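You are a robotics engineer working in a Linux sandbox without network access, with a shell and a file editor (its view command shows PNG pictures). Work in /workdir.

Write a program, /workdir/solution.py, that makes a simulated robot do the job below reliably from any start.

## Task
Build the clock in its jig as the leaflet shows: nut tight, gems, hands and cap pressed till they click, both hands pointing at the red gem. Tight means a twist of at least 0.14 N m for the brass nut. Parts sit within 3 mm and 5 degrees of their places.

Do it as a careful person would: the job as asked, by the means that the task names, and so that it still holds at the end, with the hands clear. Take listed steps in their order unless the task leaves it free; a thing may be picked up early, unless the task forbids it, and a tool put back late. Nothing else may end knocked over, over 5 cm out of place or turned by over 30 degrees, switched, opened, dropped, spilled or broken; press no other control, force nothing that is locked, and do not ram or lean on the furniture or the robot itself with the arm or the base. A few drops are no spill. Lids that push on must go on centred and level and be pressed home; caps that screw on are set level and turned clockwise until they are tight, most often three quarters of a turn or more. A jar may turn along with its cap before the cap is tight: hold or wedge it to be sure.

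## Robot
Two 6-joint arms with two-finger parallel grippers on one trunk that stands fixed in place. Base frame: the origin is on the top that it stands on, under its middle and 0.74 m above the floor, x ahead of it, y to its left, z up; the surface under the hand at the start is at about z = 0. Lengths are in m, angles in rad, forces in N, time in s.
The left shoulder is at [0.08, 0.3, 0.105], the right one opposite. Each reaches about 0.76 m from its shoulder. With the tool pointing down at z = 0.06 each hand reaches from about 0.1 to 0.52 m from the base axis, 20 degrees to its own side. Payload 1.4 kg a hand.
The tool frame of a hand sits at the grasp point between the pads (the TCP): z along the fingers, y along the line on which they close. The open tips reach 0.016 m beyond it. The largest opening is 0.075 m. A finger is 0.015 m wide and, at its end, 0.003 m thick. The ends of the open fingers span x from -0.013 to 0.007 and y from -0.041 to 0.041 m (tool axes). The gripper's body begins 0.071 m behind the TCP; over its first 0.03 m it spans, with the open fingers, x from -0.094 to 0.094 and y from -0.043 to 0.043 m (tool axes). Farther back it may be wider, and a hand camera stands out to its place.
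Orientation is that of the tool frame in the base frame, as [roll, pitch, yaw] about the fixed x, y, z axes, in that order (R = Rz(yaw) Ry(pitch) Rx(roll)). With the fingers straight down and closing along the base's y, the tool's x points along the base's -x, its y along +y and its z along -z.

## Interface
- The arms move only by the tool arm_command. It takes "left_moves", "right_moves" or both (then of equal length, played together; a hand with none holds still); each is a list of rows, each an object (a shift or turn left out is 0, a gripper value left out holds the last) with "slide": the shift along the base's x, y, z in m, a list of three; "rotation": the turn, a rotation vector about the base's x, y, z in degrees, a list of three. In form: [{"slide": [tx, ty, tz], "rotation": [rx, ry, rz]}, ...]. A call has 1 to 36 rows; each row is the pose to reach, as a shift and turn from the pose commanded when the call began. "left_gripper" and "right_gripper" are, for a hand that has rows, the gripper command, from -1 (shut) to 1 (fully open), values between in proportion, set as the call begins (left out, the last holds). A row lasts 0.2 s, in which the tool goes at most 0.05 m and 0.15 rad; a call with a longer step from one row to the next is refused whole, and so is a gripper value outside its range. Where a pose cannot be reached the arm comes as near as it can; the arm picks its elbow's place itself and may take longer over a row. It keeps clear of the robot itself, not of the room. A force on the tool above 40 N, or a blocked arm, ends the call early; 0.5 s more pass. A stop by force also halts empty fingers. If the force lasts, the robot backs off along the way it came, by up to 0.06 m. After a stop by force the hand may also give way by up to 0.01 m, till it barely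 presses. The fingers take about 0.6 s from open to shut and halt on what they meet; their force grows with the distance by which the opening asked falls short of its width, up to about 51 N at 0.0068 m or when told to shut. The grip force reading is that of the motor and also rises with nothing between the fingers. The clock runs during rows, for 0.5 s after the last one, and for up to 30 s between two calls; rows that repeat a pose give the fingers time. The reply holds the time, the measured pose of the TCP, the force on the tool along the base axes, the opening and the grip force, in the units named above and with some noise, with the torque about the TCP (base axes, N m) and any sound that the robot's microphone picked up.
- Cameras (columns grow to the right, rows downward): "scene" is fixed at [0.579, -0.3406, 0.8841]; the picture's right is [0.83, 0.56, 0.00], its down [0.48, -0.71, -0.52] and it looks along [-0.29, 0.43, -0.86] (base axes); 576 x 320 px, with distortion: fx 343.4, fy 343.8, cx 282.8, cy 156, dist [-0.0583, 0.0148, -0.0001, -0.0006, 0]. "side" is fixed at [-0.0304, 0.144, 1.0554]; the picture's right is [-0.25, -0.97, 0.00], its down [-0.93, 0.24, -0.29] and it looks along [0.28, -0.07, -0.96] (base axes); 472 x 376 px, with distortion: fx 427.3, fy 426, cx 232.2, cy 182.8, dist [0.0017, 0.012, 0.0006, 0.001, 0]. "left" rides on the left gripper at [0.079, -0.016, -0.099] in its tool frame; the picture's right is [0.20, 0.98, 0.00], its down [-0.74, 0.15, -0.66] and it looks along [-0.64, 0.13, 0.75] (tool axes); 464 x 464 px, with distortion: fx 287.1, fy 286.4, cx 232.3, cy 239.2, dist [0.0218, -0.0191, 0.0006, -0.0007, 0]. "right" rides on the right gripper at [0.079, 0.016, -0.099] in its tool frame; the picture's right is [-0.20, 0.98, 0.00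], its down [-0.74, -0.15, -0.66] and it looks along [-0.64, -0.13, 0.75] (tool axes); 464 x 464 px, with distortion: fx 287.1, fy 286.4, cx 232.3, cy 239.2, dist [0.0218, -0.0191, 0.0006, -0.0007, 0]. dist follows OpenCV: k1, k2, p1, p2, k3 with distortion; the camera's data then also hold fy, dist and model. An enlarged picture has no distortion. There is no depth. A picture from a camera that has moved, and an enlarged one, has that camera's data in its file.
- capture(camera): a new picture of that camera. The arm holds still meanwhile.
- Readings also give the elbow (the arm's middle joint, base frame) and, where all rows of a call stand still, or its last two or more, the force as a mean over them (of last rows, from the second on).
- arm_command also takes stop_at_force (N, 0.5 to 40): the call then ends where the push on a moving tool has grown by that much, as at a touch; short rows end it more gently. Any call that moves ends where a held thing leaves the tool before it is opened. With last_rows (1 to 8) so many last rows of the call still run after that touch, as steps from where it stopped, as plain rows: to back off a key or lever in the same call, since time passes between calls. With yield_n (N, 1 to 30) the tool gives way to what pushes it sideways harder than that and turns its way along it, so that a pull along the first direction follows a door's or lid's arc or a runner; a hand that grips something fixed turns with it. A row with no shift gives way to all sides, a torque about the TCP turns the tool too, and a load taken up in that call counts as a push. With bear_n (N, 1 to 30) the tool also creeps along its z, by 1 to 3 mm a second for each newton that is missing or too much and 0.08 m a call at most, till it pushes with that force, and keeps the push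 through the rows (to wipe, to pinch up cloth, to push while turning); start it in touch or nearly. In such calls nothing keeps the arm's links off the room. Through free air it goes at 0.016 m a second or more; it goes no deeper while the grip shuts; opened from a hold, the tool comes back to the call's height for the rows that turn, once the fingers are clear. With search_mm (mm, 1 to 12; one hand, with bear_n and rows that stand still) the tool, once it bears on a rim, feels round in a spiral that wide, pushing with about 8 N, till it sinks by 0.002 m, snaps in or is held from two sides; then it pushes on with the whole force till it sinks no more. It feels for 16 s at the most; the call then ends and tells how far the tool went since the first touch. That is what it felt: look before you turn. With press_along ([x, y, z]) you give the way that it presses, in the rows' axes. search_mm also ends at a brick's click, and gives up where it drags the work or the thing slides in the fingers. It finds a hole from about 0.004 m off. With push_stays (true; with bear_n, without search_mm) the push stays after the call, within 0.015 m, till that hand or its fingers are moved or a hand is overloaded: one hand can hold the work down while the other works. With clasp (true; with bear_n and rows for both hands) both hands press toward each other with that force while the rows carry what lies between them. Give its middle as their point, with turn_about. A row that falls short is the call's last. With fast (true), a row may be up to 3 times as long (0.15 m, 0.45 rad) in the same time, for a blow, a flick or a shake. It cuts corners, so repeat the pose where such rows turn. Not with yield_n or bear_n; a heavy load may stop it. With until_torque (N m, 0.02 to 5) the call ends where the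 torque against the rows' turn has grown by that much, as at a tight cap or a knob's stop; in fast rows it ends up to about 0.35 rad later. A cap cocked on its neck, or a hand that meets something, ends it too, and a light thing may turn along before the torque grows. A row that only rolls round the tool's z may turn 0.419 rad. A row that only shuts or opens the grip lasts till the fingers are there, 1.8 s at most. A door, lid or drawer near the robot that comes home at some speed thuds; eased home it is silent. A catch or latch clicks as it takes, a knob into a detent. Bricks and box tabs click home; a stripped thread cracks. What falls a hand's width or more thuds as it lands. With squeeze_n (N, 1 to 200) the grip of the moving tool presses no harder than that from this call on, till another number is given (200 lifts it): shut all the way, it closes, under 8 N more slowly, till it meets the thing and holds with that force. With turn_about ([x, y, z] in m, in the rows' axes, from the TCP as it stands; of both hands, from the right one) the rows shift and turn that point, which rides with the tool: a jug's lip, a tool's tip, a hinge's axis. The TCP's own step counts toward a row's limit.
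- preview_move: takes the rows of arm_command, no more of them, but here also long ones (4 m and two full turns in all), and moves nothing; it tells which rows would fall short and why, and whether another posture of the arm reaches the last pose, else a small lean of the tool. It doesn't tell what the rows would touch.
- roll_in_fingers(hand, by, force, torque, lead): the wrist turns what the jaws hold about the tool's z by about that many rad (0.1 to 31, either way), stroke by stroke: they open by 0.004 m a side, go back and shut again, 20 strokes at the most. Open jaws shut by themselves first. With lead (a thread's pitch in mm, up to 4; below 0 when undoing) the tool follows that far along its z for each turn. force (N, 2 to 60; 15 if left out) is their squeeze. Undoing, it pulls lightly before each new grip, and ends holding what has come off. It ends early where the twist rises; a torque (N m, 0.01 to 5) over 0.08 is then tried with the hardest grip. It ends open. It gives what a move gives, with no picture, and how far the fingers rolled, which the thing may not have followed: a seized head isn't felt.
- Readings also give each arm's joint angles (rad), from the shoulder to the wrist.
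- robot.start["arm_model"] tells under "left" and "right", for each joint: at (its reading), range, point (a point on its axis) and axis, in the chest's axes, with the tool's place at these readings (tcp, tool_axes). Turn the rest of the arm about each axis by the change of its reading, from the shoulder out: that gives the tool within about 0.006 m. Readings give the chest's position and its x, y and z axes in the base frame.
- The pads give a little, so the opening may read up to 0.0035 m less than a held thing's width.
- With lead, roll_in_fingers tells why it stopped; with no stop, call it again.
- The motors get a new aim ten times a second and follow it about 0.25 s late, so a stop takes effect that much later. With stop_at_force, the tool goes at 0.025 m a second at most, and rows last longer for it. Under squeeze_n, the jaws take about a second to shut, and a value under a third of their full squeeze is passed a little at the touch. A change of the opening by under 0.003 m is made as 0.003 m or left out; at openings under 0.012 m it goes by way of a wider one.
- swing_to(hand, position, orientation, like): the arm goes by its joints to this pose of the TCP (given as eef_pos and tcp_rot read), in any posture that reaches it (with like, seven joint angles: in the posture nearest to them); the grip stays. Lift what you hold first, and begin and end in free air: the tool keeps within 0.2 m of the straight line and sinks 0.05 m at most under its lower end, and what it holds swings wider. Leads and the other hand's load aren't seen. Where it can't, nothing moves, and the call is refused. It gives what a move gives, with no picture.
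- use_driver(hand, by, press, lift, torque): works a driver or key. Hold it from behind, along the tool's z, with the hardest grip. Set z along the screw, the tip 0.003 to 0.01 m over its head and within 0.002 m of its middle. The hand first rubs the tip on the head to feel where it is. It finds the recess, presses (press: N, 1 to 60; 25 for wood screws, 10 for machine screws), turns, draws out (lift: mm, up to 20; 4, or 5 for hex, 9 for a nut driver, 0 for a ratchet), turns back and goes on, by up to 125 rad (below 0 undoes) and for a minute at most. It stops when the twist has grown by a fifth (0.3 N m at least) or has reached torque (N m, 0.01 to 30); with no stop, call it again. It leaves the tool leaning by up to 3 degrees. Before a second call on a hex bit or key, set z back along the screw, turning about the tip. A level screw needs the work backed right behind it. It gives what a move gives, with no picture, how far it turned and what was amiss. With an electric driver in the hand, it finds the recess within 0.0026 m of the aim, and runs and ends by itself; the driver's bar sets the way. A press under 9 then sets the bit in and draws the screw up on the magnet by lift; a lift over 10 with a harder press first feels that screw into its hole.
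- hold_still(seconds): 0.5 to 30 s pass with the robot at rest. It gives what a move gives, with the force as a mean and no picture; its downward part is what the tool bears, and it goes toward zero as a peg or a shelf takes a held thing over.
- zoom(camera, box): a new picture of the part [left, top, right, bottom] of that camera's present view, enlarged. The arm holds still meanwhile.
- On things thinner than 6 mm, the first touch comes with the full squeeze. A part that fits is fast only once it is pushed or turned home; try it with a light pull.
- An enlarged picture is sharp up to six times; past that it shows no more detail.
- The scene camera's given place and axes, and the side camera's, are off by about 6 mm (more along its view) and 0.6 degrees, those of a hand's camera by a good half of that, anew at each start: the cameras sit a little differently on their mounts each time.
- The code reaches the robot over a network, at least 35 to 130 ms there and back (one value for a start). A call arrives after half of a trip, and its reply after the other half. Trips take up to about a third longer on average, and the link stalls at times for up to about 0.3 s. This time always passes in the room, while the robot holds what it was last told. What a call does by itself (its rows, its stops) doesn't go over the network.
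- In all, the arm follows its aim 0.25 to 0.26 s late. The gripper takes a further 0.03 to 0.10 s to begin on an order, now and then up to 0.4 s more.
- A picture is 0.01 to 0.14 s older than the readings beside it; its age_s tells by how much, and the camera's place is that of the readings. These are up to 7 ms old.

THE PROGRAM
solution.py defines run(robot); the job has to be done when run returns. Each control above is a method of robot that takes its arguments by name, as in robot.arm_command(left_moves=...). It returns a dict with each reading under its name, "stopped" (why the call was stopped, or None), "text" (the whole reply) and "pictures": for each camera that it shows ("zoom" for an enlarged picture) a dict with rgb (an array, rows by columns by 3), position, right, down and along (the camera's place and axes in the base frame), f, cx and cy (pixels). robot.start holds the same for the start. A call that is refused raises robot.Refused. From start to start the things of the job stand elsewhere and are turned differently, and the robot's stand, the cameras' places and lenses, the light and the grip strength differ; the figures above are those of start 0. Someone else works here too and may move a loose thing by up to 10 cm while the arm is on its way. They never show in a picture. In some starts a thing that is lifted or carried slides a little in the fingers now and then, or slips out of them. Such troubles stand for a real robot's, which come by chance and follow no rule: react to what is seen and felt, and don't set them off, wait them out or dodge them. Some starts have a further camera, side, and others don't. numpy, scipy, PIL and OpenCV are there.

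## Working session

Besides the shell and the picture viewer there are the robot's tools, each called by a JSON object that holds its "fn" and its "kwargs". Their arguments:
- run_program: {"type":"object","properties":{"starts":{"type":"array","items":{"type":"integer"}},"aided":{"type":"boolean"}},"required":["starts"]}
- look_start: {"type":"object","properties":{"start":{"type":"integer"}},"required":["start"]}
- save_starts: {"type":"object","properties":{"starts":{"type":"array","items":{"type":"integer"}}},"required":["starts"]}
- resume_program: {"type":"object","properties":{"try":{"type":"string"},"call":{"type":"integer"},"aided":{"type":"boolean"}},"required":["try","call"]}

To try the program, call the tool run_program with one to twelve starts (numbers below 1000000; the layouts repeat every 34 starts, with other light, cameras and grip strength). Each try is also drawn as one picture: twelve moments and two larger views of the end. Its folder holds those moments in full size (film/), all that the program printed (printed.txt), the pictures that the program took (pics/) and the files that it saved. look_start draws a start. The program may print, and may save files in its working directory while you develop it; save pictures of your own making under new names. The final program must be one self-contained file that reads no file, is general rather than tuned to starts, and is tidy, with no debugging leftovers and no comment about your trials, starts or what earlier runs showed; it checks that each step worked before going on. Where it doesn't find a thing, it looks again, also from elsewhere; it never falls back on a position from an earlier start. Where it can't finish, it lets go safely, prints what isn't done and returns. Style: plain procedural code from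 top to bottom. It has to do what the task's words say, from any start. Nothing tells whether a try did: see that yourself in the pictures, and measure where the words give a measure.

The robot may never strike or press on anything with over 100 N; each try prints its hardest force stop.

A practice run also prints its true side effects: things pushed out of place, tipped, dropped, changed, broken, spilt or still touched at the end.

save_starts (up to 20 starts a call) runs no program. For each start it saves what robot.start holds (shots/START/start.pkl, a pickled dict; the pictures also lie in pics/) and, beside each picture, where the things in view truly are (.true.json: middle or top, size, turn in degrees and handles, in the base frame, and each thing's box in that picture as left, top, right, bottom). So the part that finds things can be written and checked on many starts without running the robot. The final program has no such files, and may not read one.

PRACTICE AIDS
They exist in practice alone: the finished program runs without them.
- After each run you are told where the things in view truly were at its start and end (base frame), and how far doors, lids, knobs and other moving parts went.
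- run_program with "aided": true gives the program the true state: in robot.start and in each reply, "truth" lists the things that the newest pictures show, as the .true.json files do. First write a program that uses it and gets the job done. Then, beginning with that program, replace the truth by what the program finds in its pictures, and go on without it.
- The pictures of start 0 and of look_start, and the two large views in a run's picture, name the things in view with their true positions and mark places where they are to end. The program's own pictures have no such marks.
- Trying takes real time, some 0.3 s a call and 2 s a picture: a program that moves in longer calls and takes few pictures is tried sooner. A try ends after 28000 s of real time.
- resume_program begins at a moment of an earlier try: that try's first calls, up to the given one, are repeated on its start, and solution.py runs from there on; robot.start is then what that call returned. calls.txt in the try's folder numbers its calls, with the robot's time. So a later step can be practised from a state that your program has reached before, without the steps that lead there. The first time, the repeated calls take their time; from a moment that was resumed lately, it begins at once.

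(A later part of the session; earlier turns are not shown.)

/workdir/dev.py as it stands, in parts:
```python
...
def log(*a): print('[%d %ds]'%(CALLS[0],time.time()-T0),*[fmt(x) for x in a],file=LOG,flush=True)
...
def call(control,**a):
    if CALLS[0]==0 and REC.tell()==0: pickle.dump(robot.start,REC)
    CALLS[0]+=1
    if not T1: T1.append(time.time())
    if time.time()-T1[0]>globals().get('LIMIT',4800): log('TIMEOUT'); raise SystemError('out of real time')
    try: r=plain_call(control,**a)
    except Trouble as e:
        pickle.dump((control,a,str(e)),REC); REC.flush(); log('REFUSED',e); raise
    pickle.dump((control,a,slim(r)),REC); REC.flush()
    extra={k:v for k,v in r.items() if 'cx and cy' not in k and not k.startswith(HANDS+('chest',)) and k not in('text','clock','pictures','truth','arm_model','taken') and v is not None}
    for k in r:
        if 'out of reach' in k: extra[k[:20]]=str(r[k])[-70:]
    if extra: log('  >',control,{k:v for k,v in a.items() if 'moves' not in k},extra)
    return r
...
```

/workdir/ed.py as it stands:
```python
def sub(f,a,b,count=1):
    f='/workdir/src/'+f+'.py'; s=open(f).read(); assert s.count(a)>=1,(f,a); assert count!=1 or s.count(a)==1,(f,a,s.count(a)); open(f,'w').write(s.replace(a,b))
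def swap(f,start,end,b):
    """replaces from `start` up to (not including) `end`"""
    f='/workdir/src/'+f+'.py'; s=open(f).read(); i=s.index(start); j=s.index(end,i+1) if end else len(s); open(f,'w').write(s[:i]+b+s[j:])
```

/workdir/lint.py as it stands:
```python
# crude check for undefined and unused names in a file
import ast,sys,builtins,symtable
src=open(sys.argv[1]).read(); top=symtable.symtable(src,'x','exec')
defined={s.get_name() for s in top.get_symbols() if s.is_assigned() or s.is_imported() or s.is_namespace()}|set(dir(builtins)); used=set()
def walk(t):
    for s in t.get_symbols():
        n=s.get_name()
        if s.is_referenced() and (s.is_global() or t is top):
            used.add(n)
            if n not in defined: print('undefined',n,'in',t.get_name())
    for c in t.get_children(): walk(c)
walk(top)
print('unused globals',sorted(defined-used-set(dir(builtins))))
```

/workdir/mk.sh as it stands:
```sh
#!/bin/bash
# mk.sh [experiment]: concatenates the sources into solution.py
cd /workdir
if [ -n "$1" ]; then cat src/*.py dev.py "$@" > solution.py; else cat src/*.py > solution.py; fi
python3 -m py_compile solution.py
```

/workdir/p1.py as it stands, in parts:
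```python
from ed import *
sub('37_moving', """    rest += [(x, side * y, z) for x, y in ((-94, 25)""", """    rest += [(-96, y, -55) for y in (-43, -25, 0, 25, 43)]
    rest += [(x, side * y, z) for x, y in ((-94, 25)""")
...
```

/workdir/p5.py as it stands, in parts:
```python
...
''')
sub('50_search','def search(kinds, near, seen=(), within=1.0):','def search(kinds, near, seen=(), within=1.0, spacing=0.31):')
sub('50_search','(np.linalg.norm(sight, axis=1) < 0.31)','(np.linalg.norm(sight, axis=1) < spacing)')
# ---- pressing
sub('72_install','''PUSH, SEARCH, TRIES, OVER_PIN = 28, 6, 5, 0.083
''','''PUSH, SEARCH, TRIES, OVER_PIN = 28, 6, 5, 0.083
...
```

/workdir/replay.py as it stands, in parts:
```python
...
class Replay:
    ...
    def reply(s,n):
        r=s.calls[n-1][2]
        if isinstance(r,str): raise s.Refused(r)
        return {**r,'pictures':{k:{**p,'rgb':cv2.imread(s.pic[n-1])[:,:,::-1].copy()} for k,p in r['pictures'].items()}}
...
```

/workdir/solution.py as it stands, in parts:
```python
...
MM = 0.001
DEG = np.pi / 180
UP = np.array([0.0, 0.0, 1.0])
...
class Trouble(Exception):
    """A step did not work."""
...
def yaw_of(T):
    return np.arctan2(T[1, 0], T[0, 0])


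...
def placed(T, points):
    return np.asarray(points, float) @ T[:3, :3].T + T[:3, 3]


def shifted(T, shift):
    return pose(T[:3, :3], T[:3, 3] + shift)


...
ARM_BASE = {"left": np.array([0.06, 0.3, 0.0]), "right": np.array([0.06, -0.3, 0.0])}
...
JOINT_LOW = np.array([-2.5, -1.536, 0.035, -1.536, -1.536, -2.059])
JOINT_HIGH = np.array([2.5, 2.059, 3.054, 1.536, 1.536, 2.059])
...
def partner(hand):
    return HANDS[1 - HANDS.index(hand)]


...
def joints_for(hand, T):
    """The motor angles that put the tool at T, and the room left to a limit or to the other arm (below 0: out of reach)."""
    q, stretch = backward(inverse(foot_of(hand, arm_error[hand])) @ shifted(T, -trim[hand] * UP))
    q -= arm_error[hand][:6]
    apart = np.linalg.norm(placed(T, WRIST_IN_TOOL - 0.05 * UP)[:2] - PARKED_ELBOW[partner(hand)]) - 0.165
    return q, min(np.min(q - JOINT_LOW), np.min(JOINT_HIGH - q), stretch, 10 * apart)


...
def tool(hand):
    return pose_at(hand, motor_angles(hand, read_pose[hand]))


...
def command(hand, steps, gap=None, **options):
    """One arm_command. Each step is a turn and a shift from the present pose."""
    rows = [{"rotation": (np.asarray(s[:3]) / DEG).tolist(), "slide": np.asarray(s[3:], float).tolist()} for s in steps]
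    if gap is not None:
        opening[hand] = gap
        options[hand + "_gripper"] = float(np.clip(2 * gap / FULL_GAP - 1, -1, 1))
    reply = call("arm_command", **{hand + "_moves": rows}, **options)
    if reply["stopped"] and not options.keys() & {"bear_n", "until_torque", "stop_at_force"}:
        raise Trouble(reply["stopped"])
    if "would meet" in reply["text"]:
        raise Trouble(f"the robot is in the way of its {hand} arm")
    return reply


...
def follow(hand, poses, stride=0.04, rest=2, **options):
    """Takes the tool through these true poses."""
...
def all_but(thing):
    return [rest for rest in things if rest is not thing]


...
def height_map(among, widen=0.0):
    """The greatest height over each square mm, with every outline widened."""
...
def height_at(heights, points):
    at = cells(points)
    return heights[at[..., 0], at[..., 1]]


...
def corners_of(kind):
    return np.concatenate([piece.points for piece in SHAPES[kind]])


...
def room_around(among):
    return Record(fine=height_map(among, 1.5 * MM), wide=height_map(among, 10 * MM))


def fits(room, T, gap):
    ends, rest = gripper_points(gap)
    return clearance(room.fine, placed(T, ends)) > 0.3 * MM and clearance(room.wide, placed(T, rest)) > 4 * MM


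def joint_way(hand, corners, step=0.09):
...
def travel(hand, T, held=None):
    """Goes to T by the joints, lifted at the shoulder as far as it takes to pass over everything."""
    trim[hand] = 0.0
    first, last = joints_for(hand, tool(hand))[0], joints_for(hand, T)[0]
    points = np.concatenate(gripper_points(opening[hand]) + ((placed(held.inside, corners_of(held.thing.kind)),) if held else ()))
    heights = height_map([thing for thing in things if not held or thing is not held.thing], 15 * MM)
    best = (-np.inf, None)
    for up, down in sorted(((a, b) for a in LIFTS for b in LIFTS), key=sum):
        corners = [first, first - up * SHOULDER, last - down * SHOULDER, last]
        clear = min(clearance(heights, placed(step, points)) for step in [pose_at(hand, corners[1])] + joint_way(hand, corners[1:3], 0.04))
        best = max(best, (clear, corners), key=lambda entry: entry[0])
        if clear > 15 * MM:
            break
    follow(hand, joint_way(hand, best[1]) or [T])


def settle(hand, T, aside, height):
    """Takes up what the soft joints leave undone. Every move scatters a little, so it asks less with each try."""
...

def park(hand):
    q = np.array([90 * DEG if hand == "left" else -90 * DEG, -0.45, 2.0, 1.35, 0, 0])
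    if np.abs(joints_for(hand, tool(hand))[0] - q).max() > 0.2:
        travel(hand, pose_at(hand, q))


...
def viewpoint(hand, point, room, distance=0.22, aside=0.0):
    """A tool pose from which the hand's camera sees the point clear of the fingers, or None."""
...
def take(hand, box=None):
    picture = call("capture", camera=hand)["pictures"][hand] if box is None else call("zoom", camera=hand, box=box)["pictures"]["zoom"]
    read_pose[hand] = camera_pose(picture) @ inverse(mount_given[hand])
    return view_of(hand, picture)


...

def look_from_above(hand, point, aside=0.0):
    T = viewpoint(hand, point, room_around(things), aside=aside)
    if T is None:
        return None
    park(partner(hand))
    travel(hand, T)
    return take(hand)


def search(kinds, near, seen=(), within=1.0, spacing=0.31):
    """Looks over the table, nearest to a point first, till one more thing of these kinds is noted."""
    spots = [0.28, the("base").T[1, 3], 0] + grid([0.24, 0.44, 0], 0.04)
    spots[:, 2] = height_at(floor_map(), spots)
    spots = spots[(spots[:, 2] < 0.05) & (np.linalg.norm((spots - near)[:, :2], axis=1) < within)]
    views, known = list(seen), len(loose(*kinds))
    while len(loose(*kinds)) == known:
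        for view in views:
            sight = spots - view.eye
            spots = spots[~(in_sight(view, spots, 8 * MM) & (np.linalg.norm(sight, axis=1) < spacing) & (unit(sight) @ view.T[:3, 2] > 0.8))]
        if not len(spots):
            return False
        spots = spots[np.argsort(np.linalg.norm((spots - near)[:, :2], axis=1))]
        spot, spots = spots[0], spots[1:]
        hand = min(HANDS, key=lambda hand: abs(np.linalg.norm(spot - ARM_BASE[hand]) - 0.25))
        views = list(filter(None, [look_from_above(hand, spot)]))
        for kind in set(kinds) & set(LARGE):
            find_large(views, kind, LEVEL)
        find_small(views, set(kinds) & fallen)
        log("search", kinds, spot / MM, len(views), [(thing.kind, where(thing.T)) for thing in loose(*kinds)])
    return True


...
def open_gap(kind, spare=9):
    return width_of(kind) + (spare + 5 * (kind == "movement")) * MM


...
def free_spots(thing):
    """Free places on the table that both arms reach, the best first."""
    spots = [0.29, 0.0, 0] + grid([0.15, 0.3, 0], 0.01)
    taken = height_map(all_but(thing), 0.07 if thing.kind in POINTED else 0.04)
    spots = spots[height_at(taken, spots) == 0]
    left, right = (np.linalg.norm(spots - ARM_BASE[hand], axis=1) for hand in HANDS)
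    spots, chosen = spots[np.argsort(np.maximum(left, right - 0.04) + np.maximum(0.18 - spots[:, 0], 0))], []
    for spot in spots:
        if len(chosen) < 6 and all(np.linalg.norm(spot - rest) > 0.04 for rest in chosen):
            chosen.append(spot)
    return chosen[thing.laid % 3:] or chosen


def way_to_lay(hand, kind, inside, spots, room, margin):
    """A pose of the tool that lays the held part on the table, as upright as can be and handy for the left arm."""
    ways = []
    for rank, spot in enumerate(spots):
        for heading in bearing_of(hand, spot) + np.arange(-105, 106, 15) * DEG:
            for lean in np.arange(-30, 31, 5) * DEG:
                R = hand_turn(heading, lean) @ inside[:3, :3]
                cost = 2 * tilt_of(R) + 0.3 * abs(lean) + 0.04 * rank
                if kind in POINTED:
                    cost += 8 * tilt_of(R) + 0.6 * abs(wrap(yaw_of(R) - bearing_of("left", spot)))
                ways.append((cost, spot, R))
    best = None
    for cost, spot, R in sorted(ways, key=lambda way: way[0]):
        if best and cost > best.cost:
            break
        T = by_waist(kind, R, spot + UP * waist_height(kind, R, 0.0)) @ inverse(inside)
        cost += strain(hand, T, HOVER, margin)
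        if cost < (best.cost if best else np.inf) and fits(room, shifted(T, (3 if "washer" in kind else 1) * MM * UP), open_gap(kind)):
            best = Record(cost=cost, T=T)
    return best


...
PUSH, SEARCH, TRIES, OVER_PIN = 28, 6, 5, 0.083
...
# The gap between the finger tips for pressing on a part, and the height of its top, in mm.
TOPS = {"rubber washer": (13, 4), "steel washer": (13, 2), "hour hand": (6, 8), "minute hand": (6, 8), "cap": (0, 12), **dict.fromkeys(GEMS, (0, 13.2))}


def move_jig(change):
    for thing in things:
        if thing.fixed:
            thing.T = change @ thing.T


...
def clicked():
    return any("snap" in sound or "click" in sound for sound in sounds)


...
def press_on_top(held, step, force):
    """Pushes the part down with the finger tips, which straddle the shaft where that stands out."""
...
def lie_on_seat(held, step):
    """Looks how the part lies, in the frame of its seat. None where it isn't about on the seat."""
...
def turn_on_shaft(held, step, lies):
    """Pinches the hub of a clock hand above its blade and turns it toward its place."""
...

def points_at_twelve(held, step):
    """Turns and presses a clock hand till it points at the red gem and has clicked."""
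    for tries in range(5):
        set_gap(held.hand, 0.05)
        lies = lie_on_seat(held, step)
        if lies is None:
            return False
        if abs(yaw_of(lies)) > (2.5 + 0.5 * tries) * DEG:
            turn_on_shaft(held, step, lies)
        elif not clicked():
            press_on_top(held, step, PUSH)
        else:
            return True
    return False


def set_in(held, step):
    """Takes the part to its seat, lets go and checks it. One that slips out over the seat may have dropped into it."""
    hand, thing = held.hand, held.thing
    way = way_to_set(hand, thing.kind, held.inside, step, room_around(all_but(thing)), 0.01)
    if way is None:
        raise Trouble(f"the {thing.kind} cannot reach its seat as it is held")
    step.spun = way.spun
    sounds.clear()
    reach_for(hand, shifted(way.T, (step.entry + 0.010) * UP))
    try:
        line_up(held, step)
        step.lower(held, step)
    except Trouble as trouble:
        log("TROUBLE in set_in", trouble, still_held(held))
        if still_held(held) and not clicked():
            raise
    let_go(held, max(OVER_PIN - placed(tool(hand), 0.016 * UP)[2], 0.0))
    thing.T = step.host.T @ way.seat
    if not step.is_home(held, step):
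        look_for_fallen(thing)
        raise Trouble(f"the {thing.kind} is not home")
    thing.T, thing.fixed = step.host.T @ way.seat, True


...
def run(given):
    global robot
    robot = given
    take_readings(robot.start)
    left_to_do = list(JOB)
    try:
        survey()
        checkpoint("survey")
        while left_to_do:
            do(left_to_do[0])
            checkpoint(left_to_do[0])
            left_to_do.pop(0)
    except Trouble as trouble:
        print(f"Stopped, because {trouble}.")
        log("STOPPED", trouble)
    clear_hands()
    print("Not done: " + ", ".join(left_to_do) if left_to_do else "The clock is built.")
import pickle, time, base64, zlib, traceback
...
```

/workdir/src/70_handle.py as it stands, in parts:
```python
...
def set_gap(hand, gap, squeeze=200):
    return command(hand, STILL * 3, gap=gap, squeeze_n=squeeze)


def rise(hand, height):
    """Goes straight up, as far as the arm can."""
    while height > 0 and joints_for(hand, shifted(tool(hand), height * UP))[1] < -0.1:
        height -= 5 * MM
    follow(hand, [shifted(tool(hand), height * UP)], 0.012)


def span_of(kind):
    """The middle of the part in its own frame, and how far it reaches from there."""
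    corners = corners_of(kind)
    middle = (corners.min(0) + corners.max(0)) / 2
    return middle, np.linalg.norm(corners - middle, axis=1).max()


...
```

View /workdir/v/a.png

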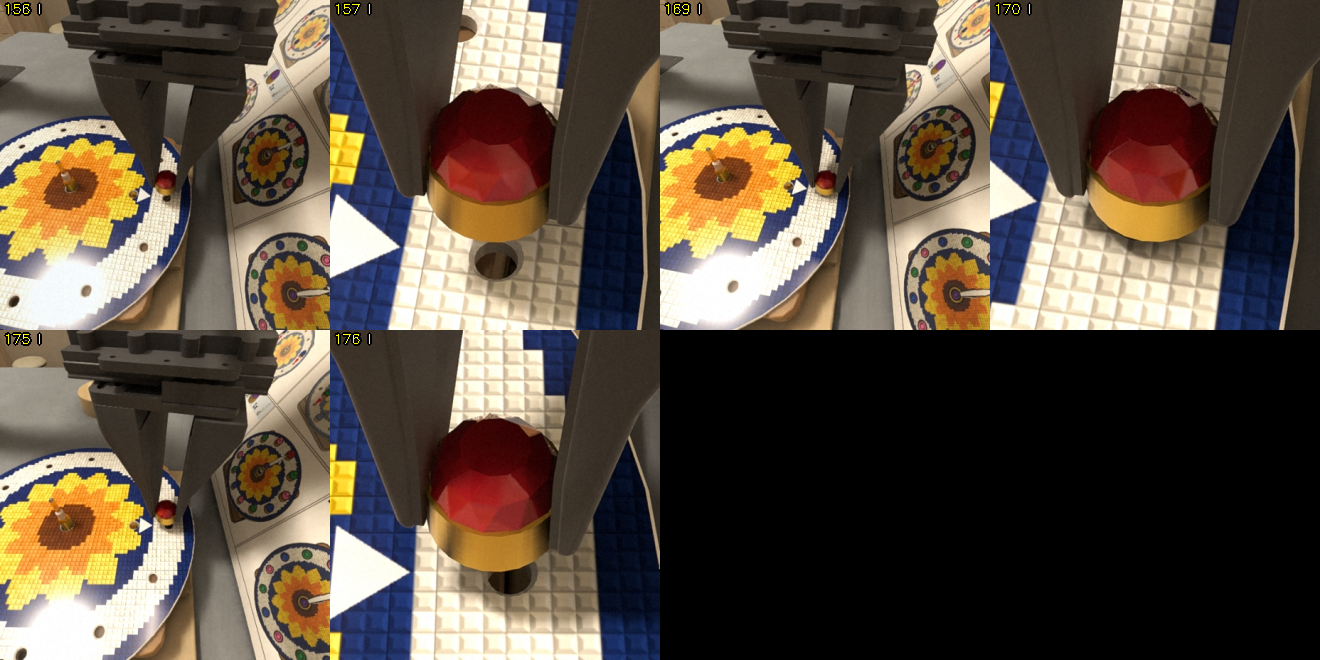

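```bash
cd /workdir; cat > p6.py <<'EOF'
from ed import *
sub('20_arm','''the room left to a limit or to the other arm (below 0''','''the room left to a limit, the arm's foot or the other arm (below 0''')
sub('20_arm','''    return q, min(np.min(q - JOINT_LOW), np.min(JOINT_HIGH - q), stretch, 10 * apart)''',
'''    out = np.linalg.norm((T[:3, 3] - ARM_BASE[hand])[:2]) - 0.125
    return q, min(np.min(q - JOINT_LOW), np.min(JOINT_HIGH - q), stretch, 10 * apart, 10 * out)''')
sub('20_arm','''    if "would meet" in reply["text"]:
        raise Trouble(f"the robot is in the way of its {hand} arm")
''','')
sub('37_moving','''    follow(hand, joint_way(hand, best[1]) or [T])
''','''    follow(hand, joint_way(hand, best[1]) or [T])
    if np.linalg.norm((tool(hand) - T)[:3, 3]) > 0.035:
        raise Trouble(f"the {hand} hand does not get to its aim")
''')
swap('50_search','def look_from_above','def search','''def look_from_above(hand, point, aside=0.0):
    """A view of the point, or None where the arm doesn't get to one."""
    T = viewpoint(hand, point, room_around(things), aside=aside)
    if T is None:
        return None
    park(partner(hand))
    try:
        travel(hand, T)
    except Trouble as trouble:
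        print(f"looking round: {trouble}")
        log("TROUBLE", "looking", trouble)
        rise(hand, 0.03)
        return None
    return take(hand)


''')
s=open('src/70_handle.py').read(); i=s.index('def rise('); j=s.index('def span_of'); rise=s[i:j]; open('src/70_handle.py','w').write(s[:i]+s[j:])
sub('37_moving','def park(',rise+'def park(')
swap('60_plan','    taken = height_map(all_but(thing), 0.07','    left, right = (','''    spots = spots[height_at(height_map(all_but(thing), 0.04), spots) == 0]
''')
sub('60_plan','''        if cost < (best.cost if best else np.inf) and fits(room, shifted(T, (3 if "washer" in kind else 1) * MM * UP), open_gap(kind)):
''','''        clear = height_at(room.wide, placed(T @ inside, corners_of(kind))).max() == 0
        if cost < (best.cost if best else np.inf) and clear and fits(room, shifted(T, (3 if "washer" in kind else 1) * MM * UP), open_gap(kind)):
''')
swap('72_install','def points_at_twelve','def set_in','''def points_at_twelve(held, step):
    """Turns a clock hand that has not clicked yet to the red gem and presses it. After the click it no longer turns."""
    for tries in range(5):
        set_gap(held.hand, 0.05)
        lies = lie_on_seat(held, step)
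        if clicked() and lies is not None and abs(yaw_of(lies)) > 5 * DEG:
            flaws.append(f"aiming the {held.thing.kind} at the red gem")
        if clicked() or lies is None:
            break
        if abs(yaw_of(lies)) > (2.5 + 0.5 * tries) * DEG:
            turn_on_shaft(held, step, lies)
        else:
            press_on_top(held, step, PUSH)
    return clicked()


''')
sub('72_install','''def move_jig(''','''flaws = []


def move_jig(''')
sub('72_install','''(0, 13.2))}


flaws''','''(0, 13.2))}

flaws''')
sub('90_job','''    print("Not done: " + ", ".join(left_to_do) if left_to_do else "The clock is built.")''','''    print("Not done: " + ", ".join(flaws + left_to_do) if flaws + left_to_do else "The clock is built.")''')
EOF
python3 p6.py; ./mk.sh none.py; python3 lint.py solution.py; sed -i "s/'LIMIT',4800/'LIMIT',4200/" dev.py; ./mk.sh none.py
```

```text
undefined BLOB in resume
unused globals ['_', 'go_on', 'run', 'traceback']
```

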